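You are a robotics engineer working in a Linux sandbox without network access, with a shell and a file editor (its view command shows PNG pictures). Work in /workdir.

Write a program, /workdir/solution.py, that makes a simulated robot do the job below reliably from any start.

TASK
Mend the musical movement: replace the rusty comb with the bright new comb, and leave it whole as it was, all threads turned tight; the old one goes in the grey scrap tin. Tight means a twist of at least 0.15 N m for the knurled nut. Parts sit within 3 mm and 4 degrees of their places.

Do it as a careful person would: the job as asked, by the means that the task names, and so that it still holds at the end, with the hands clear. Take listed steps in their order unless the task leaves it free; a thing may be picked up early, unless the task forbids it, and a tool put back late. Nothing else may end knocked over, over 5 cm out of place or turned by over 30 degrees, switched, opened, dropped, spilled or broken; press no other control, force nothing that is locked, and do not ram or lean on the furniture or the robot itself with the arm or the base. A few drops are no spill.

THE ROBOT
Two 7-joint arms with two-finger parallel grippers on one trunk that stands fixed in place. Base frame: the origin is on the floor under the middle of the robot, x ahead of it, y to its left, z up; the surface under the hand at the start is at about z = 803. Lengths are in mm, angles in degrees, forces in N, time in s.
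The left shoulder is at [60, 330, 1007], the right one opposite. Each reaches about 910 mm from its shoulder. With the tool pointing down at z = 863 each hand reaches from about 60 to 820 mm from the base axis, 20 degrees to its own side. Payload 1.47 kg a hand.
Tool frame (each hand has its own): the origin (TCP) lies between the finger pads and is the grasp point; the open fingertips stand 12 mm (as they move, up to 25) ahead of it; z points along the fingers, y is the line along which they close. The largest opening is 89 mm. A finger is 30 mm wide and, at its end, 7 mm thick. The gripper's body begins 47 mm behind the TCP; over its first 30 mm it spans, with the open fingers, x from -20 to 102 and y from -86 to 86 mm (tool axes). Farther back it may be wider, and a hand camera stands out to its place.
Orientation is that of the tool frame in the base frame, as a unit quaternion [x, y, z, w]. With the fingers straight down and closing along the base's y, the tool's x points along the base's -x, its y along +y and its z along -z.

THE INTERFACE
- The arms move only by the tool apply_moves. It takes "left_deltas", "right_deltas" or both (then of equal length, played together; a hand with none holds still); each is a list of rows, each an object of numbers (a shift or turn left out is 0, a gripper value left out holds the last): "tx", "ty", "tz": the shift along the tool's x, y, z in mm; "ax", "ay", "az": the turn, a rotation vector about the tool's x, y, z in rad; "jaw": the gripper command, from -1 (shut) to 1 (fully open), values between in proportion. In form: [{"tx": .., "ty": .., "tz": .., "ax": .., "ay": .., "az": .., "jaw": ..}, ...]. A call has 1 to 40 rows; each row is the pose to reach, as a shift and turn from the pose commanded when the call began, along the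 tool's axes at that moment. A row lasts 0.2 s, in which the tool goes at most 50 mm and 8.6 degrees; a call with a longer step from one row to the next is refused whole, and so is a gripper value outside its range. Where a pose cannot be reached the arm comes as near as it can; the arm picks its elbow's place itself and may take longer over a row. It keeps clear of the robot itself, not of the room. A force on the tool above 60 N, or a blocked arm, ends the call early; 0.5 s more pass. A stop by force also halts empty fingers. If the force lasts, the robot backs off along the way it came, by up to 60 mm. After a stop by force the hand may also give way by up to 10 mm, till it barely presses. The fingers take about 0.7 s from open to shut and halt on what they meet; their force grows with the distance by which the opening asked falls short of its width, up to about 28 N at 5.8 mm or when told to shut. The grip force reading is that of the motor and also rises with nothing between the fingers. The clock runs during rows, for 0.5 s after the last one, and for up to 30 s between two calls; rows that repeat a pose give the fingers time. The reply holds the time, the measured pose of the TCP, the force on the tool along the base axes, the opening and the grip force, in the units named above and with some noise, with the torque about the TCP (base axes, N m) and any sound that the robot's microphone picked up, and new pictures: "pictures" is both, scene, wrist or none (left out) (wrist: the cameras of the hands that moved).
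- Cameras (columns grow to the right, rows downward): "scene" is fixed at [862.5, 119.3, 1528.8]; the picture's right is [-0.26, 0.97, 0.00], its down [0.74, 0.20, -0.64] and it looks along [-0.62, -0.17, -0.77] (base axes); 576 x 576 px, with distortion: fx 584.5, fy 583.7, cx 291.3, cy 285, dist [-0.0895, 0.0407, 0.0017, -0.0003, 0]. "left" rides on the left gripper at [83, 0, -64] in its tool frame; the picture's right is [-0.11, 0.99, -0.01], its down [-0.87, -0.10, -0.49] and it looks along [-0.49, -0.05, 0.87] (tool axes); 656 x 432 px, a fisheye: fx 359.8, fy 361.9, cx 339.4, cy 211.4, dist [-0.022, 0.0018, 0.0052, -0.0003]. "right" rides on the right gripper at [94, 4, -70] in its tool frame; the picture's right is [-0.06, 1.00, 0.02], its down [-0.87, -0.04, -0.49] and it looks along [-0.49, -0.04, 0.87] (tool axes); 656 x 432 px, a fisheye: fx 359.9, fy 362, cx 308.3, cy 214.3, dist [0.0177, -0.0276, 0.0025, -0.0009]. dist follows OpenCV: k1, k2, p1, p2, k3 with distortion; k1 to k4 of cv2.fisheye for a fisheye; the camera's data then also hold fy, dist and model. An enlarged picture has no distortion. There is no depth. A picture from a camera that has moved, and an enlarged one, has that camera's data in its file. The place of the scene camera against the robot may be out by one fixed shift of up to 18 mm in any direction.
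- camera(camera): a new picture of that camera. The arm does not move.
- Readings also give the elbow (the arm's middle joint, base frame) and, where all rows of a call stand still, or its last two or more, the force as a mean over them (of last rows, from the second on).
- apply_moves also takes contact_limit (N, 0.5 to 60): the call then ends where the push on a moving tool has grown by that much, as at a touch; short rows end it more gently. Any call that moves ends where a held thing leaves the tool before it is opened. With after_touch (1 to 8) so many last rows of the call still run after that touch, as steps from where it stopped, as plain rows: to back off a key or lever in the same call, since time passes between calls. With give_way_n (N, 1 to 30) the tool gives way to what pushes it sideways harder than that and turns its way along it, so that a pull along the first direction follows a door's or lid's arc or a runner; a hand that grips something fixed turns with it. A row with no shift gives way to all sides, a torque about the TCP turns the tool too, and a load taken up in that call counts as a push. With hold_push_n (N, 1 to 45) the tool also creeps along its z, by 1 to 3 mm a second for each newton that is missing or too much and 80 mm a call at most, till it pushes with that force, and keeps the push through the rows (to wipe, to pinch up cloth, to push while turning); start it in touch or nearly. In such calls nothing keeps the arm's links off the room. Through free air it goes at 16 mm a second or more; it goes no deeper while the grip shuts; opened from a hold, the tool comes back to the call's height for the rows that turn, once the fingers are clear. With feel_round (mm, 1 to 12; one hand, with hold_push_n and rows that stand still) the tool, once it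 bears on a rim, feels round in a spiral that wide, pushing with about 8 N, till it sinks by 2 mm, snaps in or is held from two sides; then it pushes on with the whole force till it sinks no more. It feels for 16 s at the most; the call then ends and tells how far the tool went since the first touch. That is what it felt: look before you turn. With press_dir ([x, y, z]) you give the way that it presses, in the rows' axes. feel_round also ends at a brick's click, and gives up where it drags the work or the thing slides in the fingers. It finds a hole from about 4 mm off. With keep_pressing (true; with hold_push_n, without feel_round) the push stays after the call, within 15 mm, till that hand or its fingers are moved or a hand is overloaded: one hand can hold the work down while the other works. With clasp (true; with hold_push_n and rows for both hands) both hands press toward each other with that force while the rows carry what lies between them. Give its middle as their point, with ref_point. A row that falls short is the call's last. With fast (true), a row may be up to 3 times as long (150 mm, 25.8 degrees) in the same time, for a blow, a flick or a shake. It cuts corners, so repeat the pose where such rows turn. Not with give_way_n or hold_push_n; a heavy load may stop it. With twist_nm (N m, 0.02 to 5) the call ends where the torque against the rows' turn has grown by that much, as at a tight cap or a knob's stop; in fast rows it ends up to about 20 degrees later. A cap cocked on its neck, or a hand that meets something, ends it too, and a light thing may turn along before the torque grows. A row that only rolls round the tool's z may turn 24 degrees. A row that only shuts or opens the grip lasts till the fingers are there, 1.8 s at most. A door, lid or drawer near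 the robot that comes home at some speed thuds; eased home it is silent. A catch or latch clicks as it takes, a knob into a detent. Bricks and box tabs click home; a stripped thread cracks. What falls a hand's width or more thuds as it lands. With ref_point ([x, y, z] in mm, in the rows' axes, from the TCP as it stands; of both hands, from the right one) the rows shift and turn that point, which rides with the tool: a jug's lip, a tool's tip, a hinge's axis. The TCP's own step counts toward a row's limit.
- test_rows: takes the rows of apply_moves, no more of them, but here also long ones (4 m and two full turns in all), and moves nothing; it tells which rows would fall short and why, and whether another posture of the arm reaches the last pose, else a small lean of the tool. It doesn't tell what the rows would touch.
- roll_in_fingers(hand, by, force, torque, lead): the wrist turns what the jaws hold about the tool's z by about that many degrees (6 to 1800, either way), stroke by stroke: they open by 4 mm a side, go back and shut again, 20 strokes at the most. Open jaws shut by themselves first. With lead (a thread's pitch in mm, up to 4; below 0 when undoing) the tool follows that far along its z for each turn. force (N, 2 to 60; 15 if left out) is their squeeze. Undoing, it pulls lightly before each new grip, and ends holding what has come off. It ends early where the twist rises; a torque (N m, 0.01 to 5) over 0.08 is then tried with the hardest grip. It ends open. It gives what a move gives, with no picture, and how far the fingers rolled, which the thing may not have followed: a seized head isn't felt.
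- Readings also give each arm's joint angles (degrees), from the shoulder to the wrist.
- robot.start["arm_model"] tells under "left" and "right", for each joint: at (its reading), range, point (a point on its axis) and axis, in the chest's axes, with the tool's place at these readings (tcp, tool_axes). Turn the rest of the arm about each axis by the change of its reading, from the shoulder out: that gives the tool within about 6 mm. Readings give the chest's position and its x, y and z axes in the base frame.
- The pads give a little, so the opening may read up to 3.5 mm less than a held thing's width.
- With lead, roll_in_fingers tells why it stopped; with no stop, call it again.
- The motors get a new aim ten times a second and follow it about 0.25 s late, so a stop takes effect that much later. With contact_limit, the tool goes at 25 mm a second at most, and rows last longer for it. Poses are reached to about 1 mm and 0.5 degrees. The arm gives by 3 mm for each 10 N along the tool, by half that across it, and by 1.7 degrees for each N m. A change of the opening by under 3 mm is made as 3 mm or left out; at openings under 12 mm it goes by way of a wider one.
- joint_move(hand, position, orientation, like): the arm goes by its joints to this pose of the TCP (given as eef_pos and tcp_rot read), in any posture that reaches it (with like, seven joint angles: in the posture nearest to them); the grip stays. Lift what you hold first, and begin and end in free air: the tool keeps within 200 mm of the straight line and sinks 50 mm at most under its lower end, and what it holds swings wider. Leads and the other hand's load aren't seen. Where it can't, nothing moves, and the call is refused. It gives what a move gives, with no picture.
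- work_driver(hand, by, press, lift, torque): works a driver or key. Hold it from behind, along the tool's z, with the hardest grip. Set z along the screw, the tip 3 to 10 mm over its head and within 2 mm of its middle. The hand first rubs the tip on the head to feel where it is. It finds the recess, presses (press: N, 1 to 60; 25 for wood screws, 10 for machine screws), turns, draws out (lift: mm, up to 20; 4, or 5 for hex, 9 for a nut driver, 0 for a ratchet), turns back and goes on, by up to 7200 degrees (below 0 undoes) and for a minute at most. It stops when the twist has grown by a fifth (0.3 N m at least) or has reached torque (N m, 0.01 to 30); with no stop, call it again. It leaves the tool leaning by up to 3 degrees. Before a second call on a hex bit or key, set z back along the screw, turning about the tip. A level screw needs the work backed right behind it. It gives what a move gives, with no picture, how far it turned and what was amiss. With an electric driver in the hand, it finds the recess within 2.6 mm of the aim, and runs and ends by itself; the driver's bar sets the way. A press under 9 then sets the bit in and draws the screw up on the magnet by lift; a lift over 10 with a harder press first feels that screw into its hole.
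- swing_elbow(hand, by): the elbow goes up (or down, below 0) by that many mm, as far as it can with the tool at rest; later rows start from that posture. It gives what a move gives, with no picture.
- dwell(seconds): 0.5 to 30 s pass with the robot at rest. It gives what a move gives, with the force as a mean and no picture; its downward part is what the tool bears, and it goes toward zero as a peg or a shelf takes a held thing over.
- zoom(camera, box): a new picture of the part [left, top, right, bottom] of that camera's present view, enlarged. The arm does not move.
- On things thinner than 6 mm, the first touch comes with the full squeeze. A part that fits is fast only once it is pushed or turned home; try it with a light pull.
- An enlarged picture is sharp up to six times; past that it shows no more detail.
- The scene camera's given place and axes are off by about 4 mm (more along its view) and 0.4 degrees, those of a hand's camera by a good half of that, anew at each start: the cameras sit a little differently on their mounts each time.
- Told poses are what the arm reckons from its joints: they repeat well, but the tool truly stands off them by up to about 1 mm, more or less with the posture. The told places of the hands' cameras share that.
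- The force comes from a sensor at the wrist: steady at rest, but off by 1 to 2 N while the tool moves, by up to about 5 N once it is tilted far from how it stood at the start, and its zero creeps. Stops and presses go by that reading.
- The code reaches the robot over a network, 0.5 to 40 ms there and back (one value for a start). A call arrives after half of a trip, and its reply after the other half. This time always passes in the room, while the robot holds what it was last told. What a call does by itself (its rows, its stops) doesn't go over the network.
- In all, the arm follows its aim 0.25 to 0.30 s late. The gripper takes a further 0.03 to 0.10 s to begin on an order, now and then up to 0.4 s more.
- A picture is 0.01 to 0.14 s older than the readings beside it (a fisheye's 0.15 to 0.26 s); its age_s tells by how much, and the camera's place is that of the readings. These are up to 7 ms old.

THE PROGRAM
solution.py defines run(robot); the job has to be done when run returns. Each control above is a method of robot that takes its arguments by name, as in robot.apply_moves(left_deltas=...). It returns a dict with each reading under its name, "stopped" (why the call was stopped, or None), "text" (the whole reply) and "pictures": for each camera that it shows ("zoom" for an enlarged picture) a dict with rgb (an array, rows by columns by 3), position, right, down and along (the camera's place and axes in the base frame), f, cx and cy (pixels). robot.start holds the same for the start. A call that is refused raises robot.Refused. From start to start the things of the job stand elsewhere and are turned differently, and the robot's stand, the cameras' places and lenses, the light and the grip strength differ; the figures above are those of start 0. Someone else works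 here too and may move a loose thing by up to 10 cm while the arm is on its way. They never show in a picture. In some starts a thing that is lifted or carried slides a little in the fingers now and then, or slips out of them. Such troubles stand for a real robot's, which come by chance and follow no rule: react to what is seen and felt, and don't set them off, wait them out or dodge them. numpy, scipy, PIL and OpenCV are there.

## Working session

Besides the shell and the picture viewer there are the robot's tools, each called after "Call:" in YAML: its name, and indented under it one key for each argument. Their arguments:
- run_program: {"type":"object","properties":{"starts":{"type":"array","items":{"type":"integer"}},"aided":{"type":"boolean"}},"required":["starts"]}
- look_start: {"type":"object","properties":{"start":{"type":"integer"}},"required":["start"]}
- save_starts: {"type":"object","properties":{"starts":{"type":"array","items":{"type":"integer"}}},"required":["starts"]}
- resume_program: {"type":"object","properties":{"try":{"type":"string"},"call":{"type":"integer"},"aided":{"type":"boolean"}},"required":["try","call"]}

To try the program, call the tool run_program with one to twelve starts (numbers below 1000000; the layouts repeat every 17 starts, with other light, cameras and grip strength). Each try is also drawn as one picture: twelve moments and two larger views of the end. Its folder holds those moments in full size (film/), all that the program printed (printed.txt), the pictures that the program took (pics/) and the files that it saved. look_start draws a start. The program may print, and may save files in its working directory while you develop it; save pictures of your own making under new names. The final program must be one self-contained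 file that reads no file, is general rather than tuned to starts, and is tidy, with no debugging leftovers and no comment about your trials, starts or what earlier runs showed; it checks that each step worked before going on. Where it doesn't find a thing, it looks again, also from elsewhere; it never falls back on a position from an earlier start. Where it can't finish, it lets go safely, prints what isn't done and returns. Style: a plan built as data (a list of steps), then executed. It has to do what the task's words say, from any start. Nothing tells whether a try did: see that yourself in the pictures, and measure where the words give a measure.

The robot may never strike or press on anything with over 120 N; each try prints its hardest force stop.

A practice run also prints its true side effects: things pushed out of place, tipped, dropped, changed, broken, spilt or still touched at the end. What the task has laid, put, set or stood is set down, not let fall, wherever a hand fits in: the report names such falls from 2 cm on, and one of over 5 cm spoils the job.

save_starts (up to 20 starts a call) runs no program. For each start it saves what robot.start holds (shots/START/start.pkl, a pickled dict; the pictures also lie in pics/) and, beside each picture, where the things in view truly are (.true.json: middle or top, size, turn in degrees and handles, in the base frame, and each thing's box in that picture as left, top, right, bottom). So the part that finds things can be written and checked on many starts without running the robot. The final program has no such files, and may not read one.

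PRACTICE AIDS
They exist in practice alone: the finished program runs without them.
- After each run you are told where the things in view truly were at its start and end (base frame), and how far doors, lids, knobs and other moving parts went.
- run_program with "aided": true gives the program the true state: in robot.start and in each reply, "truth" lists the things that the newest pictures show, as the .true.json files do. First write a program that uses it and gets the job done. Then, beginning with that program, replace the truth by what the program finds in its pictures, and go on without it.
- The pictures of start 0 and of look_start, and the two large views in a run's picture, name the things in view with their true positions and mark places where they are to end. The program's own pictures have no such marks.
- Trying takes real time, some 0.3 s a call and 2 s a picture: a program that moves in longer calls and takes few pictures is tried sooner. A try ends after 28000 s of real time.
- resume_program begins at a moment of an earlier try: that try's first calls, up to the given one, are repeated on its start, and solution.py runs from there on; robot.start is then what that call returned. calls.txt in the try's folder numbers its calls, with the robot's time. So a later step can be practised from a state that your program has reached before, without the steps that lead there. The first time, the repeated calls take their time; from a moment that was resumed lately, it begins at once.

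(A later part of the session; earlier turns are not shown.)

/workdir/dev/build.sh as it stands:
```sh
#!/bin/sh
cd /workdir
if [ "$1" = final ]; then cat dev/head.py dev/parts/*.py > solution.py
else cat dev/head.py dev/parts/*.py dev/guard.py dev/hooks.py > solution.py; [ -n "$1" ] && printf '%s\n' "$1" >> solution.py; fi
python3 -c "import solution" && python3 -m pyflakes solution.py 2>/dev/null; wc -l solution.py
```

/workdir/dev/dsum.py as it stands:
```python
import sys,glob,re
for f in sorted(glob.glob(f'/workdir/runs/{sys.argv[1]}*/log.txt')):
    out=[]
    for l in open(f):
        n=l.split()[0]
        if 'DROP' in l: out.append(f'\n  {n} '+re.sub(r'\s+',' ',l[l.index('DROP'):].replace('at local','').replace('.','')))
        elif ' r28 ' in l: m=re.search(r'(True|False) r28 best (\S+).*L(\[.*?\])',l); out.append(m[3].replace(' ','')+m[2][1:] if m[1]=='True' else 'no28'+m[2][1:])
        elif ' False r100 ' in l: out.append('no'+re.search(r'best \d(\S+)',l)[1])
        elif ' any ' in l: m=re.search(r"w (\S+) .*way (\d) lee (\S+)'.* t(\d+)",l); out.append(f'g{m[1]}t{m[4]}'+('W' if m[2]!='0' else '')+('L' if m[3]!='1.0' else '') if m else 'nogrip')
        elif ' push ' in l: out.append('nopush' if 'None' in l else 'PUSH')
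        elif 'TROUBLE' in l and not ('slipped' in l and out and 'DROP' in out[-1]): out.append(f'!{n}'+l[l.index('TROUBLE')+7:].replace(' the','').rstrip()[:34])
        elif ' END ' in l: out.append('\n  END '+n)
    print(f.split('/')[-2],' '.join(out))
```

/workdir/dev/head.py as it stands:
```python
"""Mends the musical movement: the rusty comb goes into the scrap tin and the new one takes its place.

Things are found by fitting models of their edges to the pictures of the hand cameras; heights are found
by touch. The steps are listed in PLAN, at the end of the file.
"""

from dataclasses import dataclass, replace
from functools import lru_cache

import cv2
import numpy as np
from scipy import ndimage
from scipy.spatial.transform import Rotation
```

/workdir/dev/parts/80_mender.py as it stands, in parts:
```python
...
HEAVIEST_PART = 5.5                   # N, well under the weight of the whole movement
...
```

Call:
run_program:
  starts: [206,207,209,214,215,216]
  aided: true

```text
start 206: the program ran to its end; ended at 557 s after 232 calls; force stops 0; side effects: movement nut1 is still touched; picture: runs/042_start206/film.png
truly, at the start (base frame, mm): bright new comb middle [497.0, 59.0, 811.0], turned -177.0 degrees; brass clamp bar middle [539.0, -29.0, 859.0], turned -179.0 degrees; clear dust cover middle [539.0, -52.0, 867.0], turned -179.0 degrees; knurled nut middle [564.0, -28.0, 871.0], turned -59.0 degrees; knurled nut middle [513.0, -29.0, 869.0], turned -179.0 degrees; rusty comb middle [539.0, -38.0, 849.0], turned -179.0 degrees; scrap tin top [345.0, -70.0, 810.0], turned -172.0 degrees; lighter trigger middle [384.0, -237.0, 836.0], slid to -0.0 (shut 0.0, open 3.0); grey scrap tin middle [345.0, -70.0, 816.0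], turned -172.0 degrees; long gas lighter middle [352.0, -237.0, 818.0], turned -180.0 degrees; musical movement middle [539.0, -52.0, 839.0], turned -179.0 degrees; plant jug middle [603.0, -230.0, 866.0], turned -77.0 degrees; candle snuffer middle [403.0, -325.0, 825.0], turned -173.0 degrees; pillar candle middle [522.0, -407.0, 855.0], turned 180.0 degrees; music box crank middle [615.0, -291.0, 830.0], turned to -0.0 degrees (shut 0.0, open 360.0)
truly, at the end (base frame, mm): bright new comb middle [497.0, 59.0, 811.0], turned -177.0 degrees; brass clamp bar middle [539.0, -29.0, 859.0], turned -179.0 degrees; clear dust cover middle [739.0, -90.0, 846.0], turned -178.0 degrees; knurled nut middle [564.0, -28.0, 871.0], turned -59.0 degrees; knurled nut middle [104.0, 8.0, 151.0], turned -161.0 degrees; rusty comb middle [539.0, -38.0, 849.0], turned -179.0 degrees; scrap tin top [345.0, -70.0, 810.0], turned -172.0 degrees; musical movement middle [539.0, -52.0, 839.0], turned -179.0 degrees; grey scrap tin middle [345.0, -70.0, 816.0], turned -172.0 degrees; pillar candle middle [334.0, -512.0, 842.0], turned -119.0 degrees; candle snuffer middle [403.0, -325.0, 825.0], turned -173.0 degrees; pillar candle middle [522.0, -407.0, 855.0], turned 180.0 degrees; lighter trigger middle [384.0, -237.0, 836.0], slid to -0.0 (shut 0.0, open 3.0); plant jug middle [603.0, -230.0, 866.0], turned -77.0 degrees; long gas lighter middle [352.0, -237.0, 818.0], turned -180.0 degrees
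truly, parts that move: lighter trigger slides from 0 (shut) to 3 (open) mm: -0 at the start, -0 to -0 on the way, -0 at the end; music box crank turns from 0 (shut) to 360 (open) degrees: -0 at the start, -0 to -0 on the way, -0 at the end; music box lid turns from 0 (shut) to 100 (open) degrees: -0 at the start, -0 to -0 on the way, -0 at the end; typewriter stop key slides from 0 (shut) to 11 (open) mm: -0 at the start, -0 to -0 on the way, -0 at the end; typewriter P key slides from 0 (shut) to 11 (open) mm: -0 at the start, -0 to -0 on the way, -0 at the end; typewriter L key slides from 0 (shut) to 11 (open) mm: -0 at the start, -0 to -0 on the way, -0 at the end; typewriter 0 key slides from 0 (shut) to 11 (open) mm: -0 at the start, -0 to -0 on the way, -0 at the end; typewriter comma key slides from 0 (shut) to 11 (open) mm: -0 at the start, -0 to -0 on the way, -0 at the end
set the first nut aside: the first nut slipped out of the fingers
set the first nut aside: the first nut is not to be seen
STOPPED set the first nut aside ['the first nut is not to be seen']

start 207: the program ran to its end; ended at 1536 s after 737 calls; force stops 0; side effects: none; picture: runs/042_start207/film.png
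truly, at the start (base frame, mm): bright new comb middle [357.0, -69.0, 805.0], turned 51.0 degrees; brass clamp bar middle [554.0, -139.0, 854.0], turned -173.0 degrees; clear dust cover middle [557.0, -163.0, 862.0], turned -173.0 degrees; knurled nut middle [581.0, -136.0, 865.0], turned 121.0 degrees; knurled nut middle [528.0, -142.0, 864.0], turned -173.0 degrees; rusty comb middle [555.0, -149.0, 844.0], turned -173.0 degrees; scrap tin top [351.0, -179.0, 803.0], turned 173.0 degrees; lighter trigger middle [381.0, -290.0, 829.0], slid to -0.0 (shut 0.0, open 3.0); long gas lighter middle [351.0, -282.0, 811.0], turned 166.0 degrees; plant jug middle [553.0, -383.0, 859.0], turned -75.0 degrees; grey scrap tin middle [351.0, -179.0, 810.0], turned 173.0 degrees; musical movement middle [557.0, -163.0, 834.0], turned -173.0 degrees; candle snuffer middle [361.0, -436.0, 818.0], turned 147.0 degrees; pillar candle middle [360.0, -555.0, 847.0], turned -162.0 degrees; music box crank middle [641.0, -418.0, 823.0], turned to -0.0 degrees (shut 0.0, open 360.0); pillar candle middle [277.0, -550.0, 837.0], turned -152.0 degrees
truly, at the end (base frame, mm): bright new comb middle [553.0, -147.0, 844.0], turned -172.0 degrees; brass clamp bar middle [551.0, -138.0, 854.0], turned -172.0 degrees; clear dust cover middle [553.0, -163.0, 862.0], turned -172.0 degrees; knurled nut middle [578.0, -134.0, 864.0], turned -7.0 degrees; knurled nut middle [525.0, -142.0, 864.0], turned 134.0 degrees; rusty comb middle [352.0, -173.0, 809.0], turned -9.0 degrees; scrap tin top [352.0, -179.0, 803.0], turned 173.0 degrees; pillar candle middle [360.0, -555.0, 847.0], turned -162.0 degrees; pillar candle middle [277.0, -550.0, 837.0], turned -152.0 degrees; candle snuffer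 middle [361.0, -436.0, 818.0], turned 147.0 degrees; lighter trigger middle [381.0, -290.0, 829.0], slid to -0.0 (shut 0.0, open 3.0); long gas lighter middle [351.0, -282.0, 811.0], turned 166.0 degrees; plant jug middle [553.0, -383.0, 859.0], turned -75.0 degrees; grey scrap tin middle [352.0, -179.0, 810.0], turned 173.0 degrees
truly, parts that move: lighter trigger slides from 0 (shut) to 3 (open) mm: -0 at the start, -0 to -0 on the way, -0 at the end; music box crank turns from 0 (shut) to 360 (open) degrees: -0 at the start, -0 to -0 on the way, -0 at the end; music box lid turns from 0 (shut) to 100 (open) degrees: -0 at the start, -0 to -0 on the way, -0 at the end; typewriter stop key slides from 0 (shut) to 12 (open) mm: -0 at the start, -0 to -0 on the way, -0 at the end; typewriter comma key slides from 0 (shut) to 12 (open) mm: -0 at the start, -0 to -0 on the way, -0 at the end; typewriter L key slides from 0 (shut) to 12 (open) mm: -0 at the start, -0 to -0 on the way, -0 at the end; typewriter P key slides from 0 (shut) to 12 (open) mm: -0 at the start, -0 to -0 on the way, -0 at the end
put the rusty comb in the tin: the rusty comb slipped out of the fingers
put the rusty comb in the tin: the rusty comb slipped out of the fingers
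put the clamp bar back: the clamp bar slipped out of the fingers
put the second nut on its stud: the second nut slipped out of the fingers
tighten the first nut: the first nut does not come tight
The movement is mended.

start 209: the program ran to its end; ended at 1515 s after 724 calls; force stops 0; side effects: none; picture: runs/042_start209/film.png
truly, at the start (base frame, mm): bright new comb middle [559.0, 122.0, 812.0], turned -136.0 degrees; brass clamp bar middle [596.0, 23.0, 862.0], turned -135.0 degrees; clear dust cover middle [614.0, 6.0, 870.0], turned -135.0 degrees; knurled nut middle [615.0, 43.0, 872.0], turned -135.0 degrees; knurled nut middle [577.0, 4.0, 873.0], turned 69.0 degrees; rusty comb middle [604.0, 16.0, 852.0], turned -135.0 degrees; scrap tin top [469.0, -141.0, 810.0], turned 133.0 degrees; grey scrap tin middle [469.0, -141.0, 817.0], turned 133.0 degrees; musical movement middle [614.0, 6.0, 841.0], turned -135.0 degrees; lighter trigger middle [575.0, -235.0, 837.0], slid to -0.0 (shut 0.0, open 3.0); long gas lighter middle [554.0, -259.0, 818.0], turned -131.0 degrees; plant jug middle [749.0, -128.0, 867.0], turned -61.0 degrees
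truly, at the end (base frame, mm): bright new comb middle [602.0, 17.0, 852.0], turned -135.0 degrees; brass clamp bar middle [594.0, 24.0, 862.0], turned -135.0 degrees; clear dust cover middle [611.0, 7.0, 870.0], turned -135.0 degrees; knurled nut middle [613.0, 44.0, 872.0], turned -180.0 degrees; knurled nut middle [575.0, 5.0, 872.0], turned -124.0 degrees; rusty comb middle [469.0, -142.0, 816.0], turned -47.0 degrees; scrap tin top [469.0, -141.0, 810.0], turned 133.0 degrees
truly, parts that move: lighter trigger slides from 0 (shut) to 3 (open) mm: -0 at the start, -0 to -0 on the way, -0 at the end; music box lid turns from 0 (shut) to 100 (open) degrees: -0 at the start, -0 to -0 on the way, -0 at the end; music box crank turns from 0 (shut) to 360 (open) degrees: -0 at the start, -0 to -0 on the way, -0 at the end; typewriter stop key slides from 0 (shut) to 11 (open) mm: -0 at the start, -0 to -0 on the way, -0 at the end; typewriter comma key slides from 0 (shut) to 11 (open) mm: -0 at the start, -0 to -0 on the way, -0 at the end; typewriter L key slides from 0 (shut) to 11 (open) mm: -0 at the start, -0 to -0 on the way, -0 at the end; typewriter P key slides from 0 (shut) to 11 (open) mm: -0 at the start, -0 to -0 on the way, -0 at the end
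set the first nut aside: the first nut slipped out of the fingers
put the rusty comb in the tin: the rusty comb slipped out of the fingers
put the clamp bar back: the clamp bar slipped out of the fingers
put the clamp bar back: the clamp bar slipped out of the fingers
The movement is mended.

start 214: the program ran to its end; ended at 1709 s after 787 calls; force stops 0; side effects: none; picture: runs/042_start214/film.png
truly, at the start (base frame, mm): bright new comb middle [413.0, -7.0, 805.0], turned 157.0 degrees; brass clamp bar middle [563.0, -53.0, 853.0], turned 165.0 degrees; clear dust cover middle [557.0, -76.0, 861.0], turned 165.0 degrees; knurled nut middle [588.0, -60.0, 864.0], turned -91.0 degrees; knurled nut middle [537.0, -47.0, 864.0], turned -33.0 degrees; rusty comb middle [560.0, -63.0, 843.0], turned 165.0 degrees; scrap tin top [362.0, -106.0, 803.0], turned 169.0 degrees; plant jug middle [546.0, -282.0, 860.0], turned -108.0 degrees; lighter trigger middle [381.0, -238.0, 830.0], slid to -0.0 (shut 0.0, open 3.0); pillar candle middle [407.0, -431.0, 850.0], turned 144.0 degrees; candle snuffer middle [358.0, -334.0, 819.0], turned 162.0 degrees; long gas lighter middle [351.0, -228.0, 812.0], turned 162.0 degrees; music box crank middle [589.0, -438.0, 824.0], turned to -0.0 degrees (shut 0.0, open 360.0); pillar candle middle [284.0, -477.0, 834.0], turned 132.0 degrees; music box lid middle [695.0, -381.0, 879.0], turned to -0.0 degrees (shut 0.0, open 100.0); grey scrap tin middle [362.0, -106.0, 810.0], turned 169.0 degrees
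truly, at the end (base frame, mm): bright new comb middle [559.0, -64.0, 843.0], turned 166.0 degrees; brass clamp bar middle [561.0, -55.0, 853.0], turned 166.0 degrees; clear dust cover middle [554.0, -76.0, 861.0], turned 165.0 degrees; knurled nut middle [586.0, -61.0, 863.0], turned -167.0 degrees; knurled nut middle [536.0, -48.0, 863.0], turned 12.0 degrees; rusty comb middle [364.0, -106.0, 809.0], turned 169.0 degrees; scrap tin top [362.0, -106.0, 803.0], turned 169.0 degrees; pillar candle middle [407.0, -431.0, 850.0], turned 144.0 degrees; pillar candle middle [284.0, -477.0, 834.0], turned 132.0 degrees; candle snuffer middle [358.0, -334.0, 819.0], turned 162.0 degrees; lighter trigger middle [381.0, -238.0, 830.0], slid to -0.0 (shut 0.0, open 3.0); long gas lighter middle [351.0, -228.0, 812.0], turned 162.0 degrees; plant jug middle [546.0, -282.0, 860.0], turned -108.0 degrees; music box crank middle [589.0, -438.0, 824.0], turned to -0.0 degrees (shut 0.0, open 360.0)
truly, parts that move: lighter trigger slides from 0 (shut) to 3 (open) mm: -0 at the start, -0 to -0 on the way, -0 at the end; music box crank turns from 0 (shut) to 360 (open) degrees: -0 at the start, -0 to -0 on the way, -0 at the end; music box lid turns from 0 (shut) to 100 (open) degrees: -0 at the start, -0 to -0 on the way, -0 at the end; typewriter stop key slides from 0 (shut) to 11 (open) mm: -0 at the start, -0 to -0 on the way, -0 at the end; typewriter comma key slides from 0 (shut) to 11 (open) mm: -0 at the start, -0 to -0 on the way, -0 at the end; typewriter L key slides from 0 (shut) to 11 (open) mm: -0 at the start, -0 to -0 on the way, -0 at the end; typewriter M key slides from 0 (shut) to 11 (open) mm: -0 at the start, -0 to -0 on the way, -0 at the end; typewriter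 space bar slides from 0 (shut) to 9 (open) mm: -0 at the start, -0 to -0 on the way, -0 at the end
set the first nut aside: the first nut slipped out of the fingers
set the second nut aside: the second nut slipped out of the fingers
fit the new comb: the new comb slipped out of the fingers
fit the new comb: the new comb slipped out of the fingers
The movement is mended.

start 215: the program ran to its end; ended at 1940 s after 857 calls; force stops 0; side effects: none; picture: runs/042_start215/film.png
truly, at the start (base frame, mm): bright new comb middle [384.0, 65.0, 800.0], turned -129.0 degrees; brass clamp bar middle [566.0, -21.0, 849.0], turned -167.0 degrees; clear dust cover middle [571.0, -44.0, 857.0], turned -167.0 degrees; knurled nut middle [591.0, -15.0, 860.0], turned 79.0 degrees; knurled nut middle [540.0, -27.0, 860.0], turned -21.0 degrees; rusty comb middle [568.0, -30.0, 839.0], turned -167.0 degrees; scrap tin top [371.0, -43.0, 799.0], turned 163.0 degrees; lighter trigger middle [390.0, -149.0, 825.0], slid to -0.0 (shut 0.0, open 3.0); long gas lighter middle [359.0, -143.0, 807.0], turned 169.0 degrees; grey scrap tin middle [371.0, -43.0, 805.0], turned 163.0 degrees; plant jug middle [575.0, -209.0, 855.0], turned -106.0 degrees; candle snuffer middle [378.0, -333.0, 813.0], turned -157.0 degrees; musical movement middle [571.0, -44.0, 829.0], turned -167.0 degrees; pillar candle middle [395.0, -433.0, 842.0], turned 151.0 degrees; pillar candle middle [330.0, -486.0, 828.0], turned -156.0 degrees; music box crank middle [627.0, -344.0, 820.0], turned to -0.0 degrees (shut 0.0, open 360.0)
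truly, at the end (base frame, mm): bright new comb middle [567.0, -31.0, 839.0], turned -167.0 degrees; brass clamp bar middle [565.0, -21.0, 849.0], turned -167.0 degrees; clear dust cover middle [570.0, -43.0, 857.0], turned -166.0 degrees; knurled nut middle [590.0, -15.0, 859.0], turned -126.0 degrees; knurled nut middle [539.0, -27.0, 859.0], turned 128.0 degrees; rusty comb middle [375.0, -54.0, 804.0], turned 178.0 degrees; scrap tin top [371.0, -43.0, 799.0], turned 163.0 degrees; pillar candle middle [395.0, -433.0, 842.0], turned 151.0 degrees; pillar candle middle [330.0, -486.0, 828.0], turned -156.0 degrees; candle snuffer middle [378.0, -333.0, 813.0], turned -157.0 degrees; lighter trigger middle [390.0, -149.0, 825.0], slid to -0.0 (shut 0.0, open 3.0)
truly, parts that move: lighter trigger slides from 0 (shut) to 3 (open) mm: -0 at the start, -0 to -0 on the way, -0 at the end; music box crank turns from 0 (shut) to 360 (open) degrees: -0 at the start, -0 to -0 on the way, -0 at the end; music box lid turns from 0 (shut) to 100 (open) degrees: -0 at the start, -0 to -0 on the way, -0 at the end; typewriter carriage slides from 0 (shut) to 145 (open) mm: 0 at the start, 0 to 0 on the way, 0 at the end; typewriter 0 key slides from 0 (shut) to 12 (open) mm: -0 at the start, -0 to -0 on the way, -0 at the end; typewriter P key slides from 0 (shut) to 12 (open) mm: -0 at the start, -0 to -0 on the way, -0 at the end
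set the second nut aside: the second nut slipped out of the fingers
fit the new comb: the new comb slipped out of the fingers
fit the new comb: the fingers met something on their way to the new comb
put the clamp bar back: the clamp bar slipped out of the fingers
The movement is mended.

start 216: the program ran to its end; ended at 1332 s after 642 calls; force stops 0; side effects: none; picture: runs/042_start216/film.png
truly, at the start (base frame, mm): bright new comb middle [492.0, -64.0, 797.0], turned -96.0 degrees; brass clamp bar middle [662.0, 114.0, 845.0], turned -116.0 degrees; clear dust cover middle [683.0, 104.0, 854.0], turned -116.0 degrees; knurled nut middle [674.0, 138.0, 857.0], turned -100.0 degrees; knurled nut middle [650.0, 90.0, 856.0], turned 100.0 degrees; rusty comb middle [671.0, 110.0, 836.0], turned -116.0 degrees; scrap tin top [597.0, -114.0, 795.0], turned -131.0 degrees; grey scrap tin middle [597.0, -114.0, 801.0], turned -131.0 degrees; musical movement middle [683.0, 104.0, 825.0], turned -116.0 degrees
truly, at the end (base frame, mm): bright new comb middle [670.0, 110.0, 836.0], turned -117.0 degrees; brass clamp bar middle [661.0, 115.0, 845.0], turned -117.0 degrees; clear dust cover middle [683.0, 104.0, 854.0], turned -117.0 degrees; knurled nut middle [673.0, 139.0, 856.0], turned -107.0 degrees; knurled nut middle [649.0, 91.0, 856.0], turned 152.0 degrees; rusty comb middle [596.0, -119.0, 800.0], turned -143.0 degrees; scrap tin top [595.0, -118.0, 795.0], turned -130.0 degrees
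truly, parts that move: lighter trigger slides from 0 (shut) to 3 (open) mm: -0 at the start, -0 to -0 on the way, -0 at the end; music box lid turns from 0 (shut) to 100 (open) degrees: -0 at the start, -0 to -0 on the way, -0 at the end; music box crank turns from 0 (shut) to 360 (open) degrees: -0 at the start, -0 to -0 on the way, -0 at the end; typewriter stop key slides from 0 (shut) to 12 (open) mm: -0 at the start, -0 to -0 on the way, -0 at the end; typewriter P key slides from 0 (shut) to 12 (open) mm: -0 at the start, -0 to -0 on the way, -0 at the end; typewriter L key slides from 0 (shut) to 12 (open) mm: -0 at the start, -0 to -0 on the way, -0 at the end; typewriter comma key slides from 0 (shut) to 12 (open) mm: -0 at the start, -0 to -0 on the way, -0 at the end
set the first nut aside: the first nut slipped out of the fingers
put the rusty comb in the tin: the rusty comb slipped out of the fingers
put the clamp bar back: the clamp bar slipped out of the fingers
The movement is mended.
```

```bash
cd /workdir/dev; cp final_031.py ../solution.py; python3 dsum.py 042 | cut -c1-600
```

```text
042_start206 
  124 DROP first nut [ 36 -27 78]  no28.50 no.38 no.48 no.00 !180 first nut is not to be seen no28.50 no.43 no.49 no.00 !232 first nut is not to be seen
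042_start207 
  189 DROP rusty comb [ 20 -23 81]  [29,-13,42,-8,0,-33].81 g11.4t57W !229 rusty comb slipped out of fingers [102,6,33,38,9,-173].75 g41.2t7 [198,-25,16,164,0,180].74 
  326 DROP clamp bar [ -3 -23 80]  [-4,0,41,0,0,-4].86 g76.6t40 [186,-115,0,0,0,0].75 
  418 DROP second nut [-14 -38 81]  [-8,-119,15,-147,-3,-179].61 g22.7t60 [167,-118,10,-27,-3,-90].56 g22.7t10 [181,-122,0,79,0,0].74 !684 first nut does not come tight 
  END 737
042_start209 
  130 DROP first nut [ 25 -25 83]  [16,-23,69,-75,2,90].77 g23.0t42 [54,-97,0,-17,0,0].78 
  304 DROP rusty comb [ 6 -24 81]  [-2,-1,53,0,0,-120].76 g85.2t60 [191,4,14,87,0,-179].84 !413 clamp bar slipped out of fingers [110,-90,0,-10,0,0].89 !442 clamp bar slipped out of fingers [110,-82,0,-23,0,0].88 
  END 724
042_start214 
  113 DROP first nut [ 11 -36 82]  [0,-124,13,-85,-1,-180].67 g22.1t0 [239,-24,13,-39,0,-180].69 g22.1t0 [-35,-107,10,34,8,-87].72 g22.1t12 [238,-34,0,162,0,0].81 
  312 DROP second nut [ -3 -42 79]  [-3,-77,14,81,0,180].70 g22.1t60 [-38,-110,11,9,8,-90].75 g22.1t7 [-50,-95,0,-17,0,0].79 
  463 DROP new comb [ 31 -27 79]  no.48 [167,-40,0,-24,0,0].85 !510 new comb slipped out of fingers [170,-38,0,-26,0,0].85 
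  END 787
042_start215 
  167 DROP second nut [-29 -23 80]  [-63,-6,39,-175,-2,-180].68 g22.5t0W [71,-98,14,-80,-1,179].63 g22.5t60 [71,-100,11,104,1,-90].74 g22.5t1 [92,-106,0,145,0,0].74 
  361 DROP new comb [ 23 -43 80]  [24,-88,11,7,0,180].83 g40.8t20W !395 fingers met something onir way to [24,-88,11,7,0,180].83 g40.8t0W [153,-120,11,-30,0,178].86 g40.8t30 [163,-147,42,-74,-90,71].81 g40.8t0 [153,-152,0,-1,0,0].86 
  560 DROP clamp bar [-18 -32 80]  [2,-93,8,-28,0,90].87 g7.6t10 [171,-167,0,-47,0,0].80 
  END 857
042_start216 
  110 DROP first nut [ 29 -23 80]  no28.54 no.00 [148,5,0,-65,0,0].81 g22.6t0 [148,-51,0,-153,0,0].80 
  287 DROP rusty comb [ 2 -22 81]  [-2,0,56,0,0,-121].77 g83.7t60 [242,34,15,-26,0,179].80 
  387 DROP clamp bar [-20 -29 80]  [-15,-103,0,5,0,0].85 
  END 642
```

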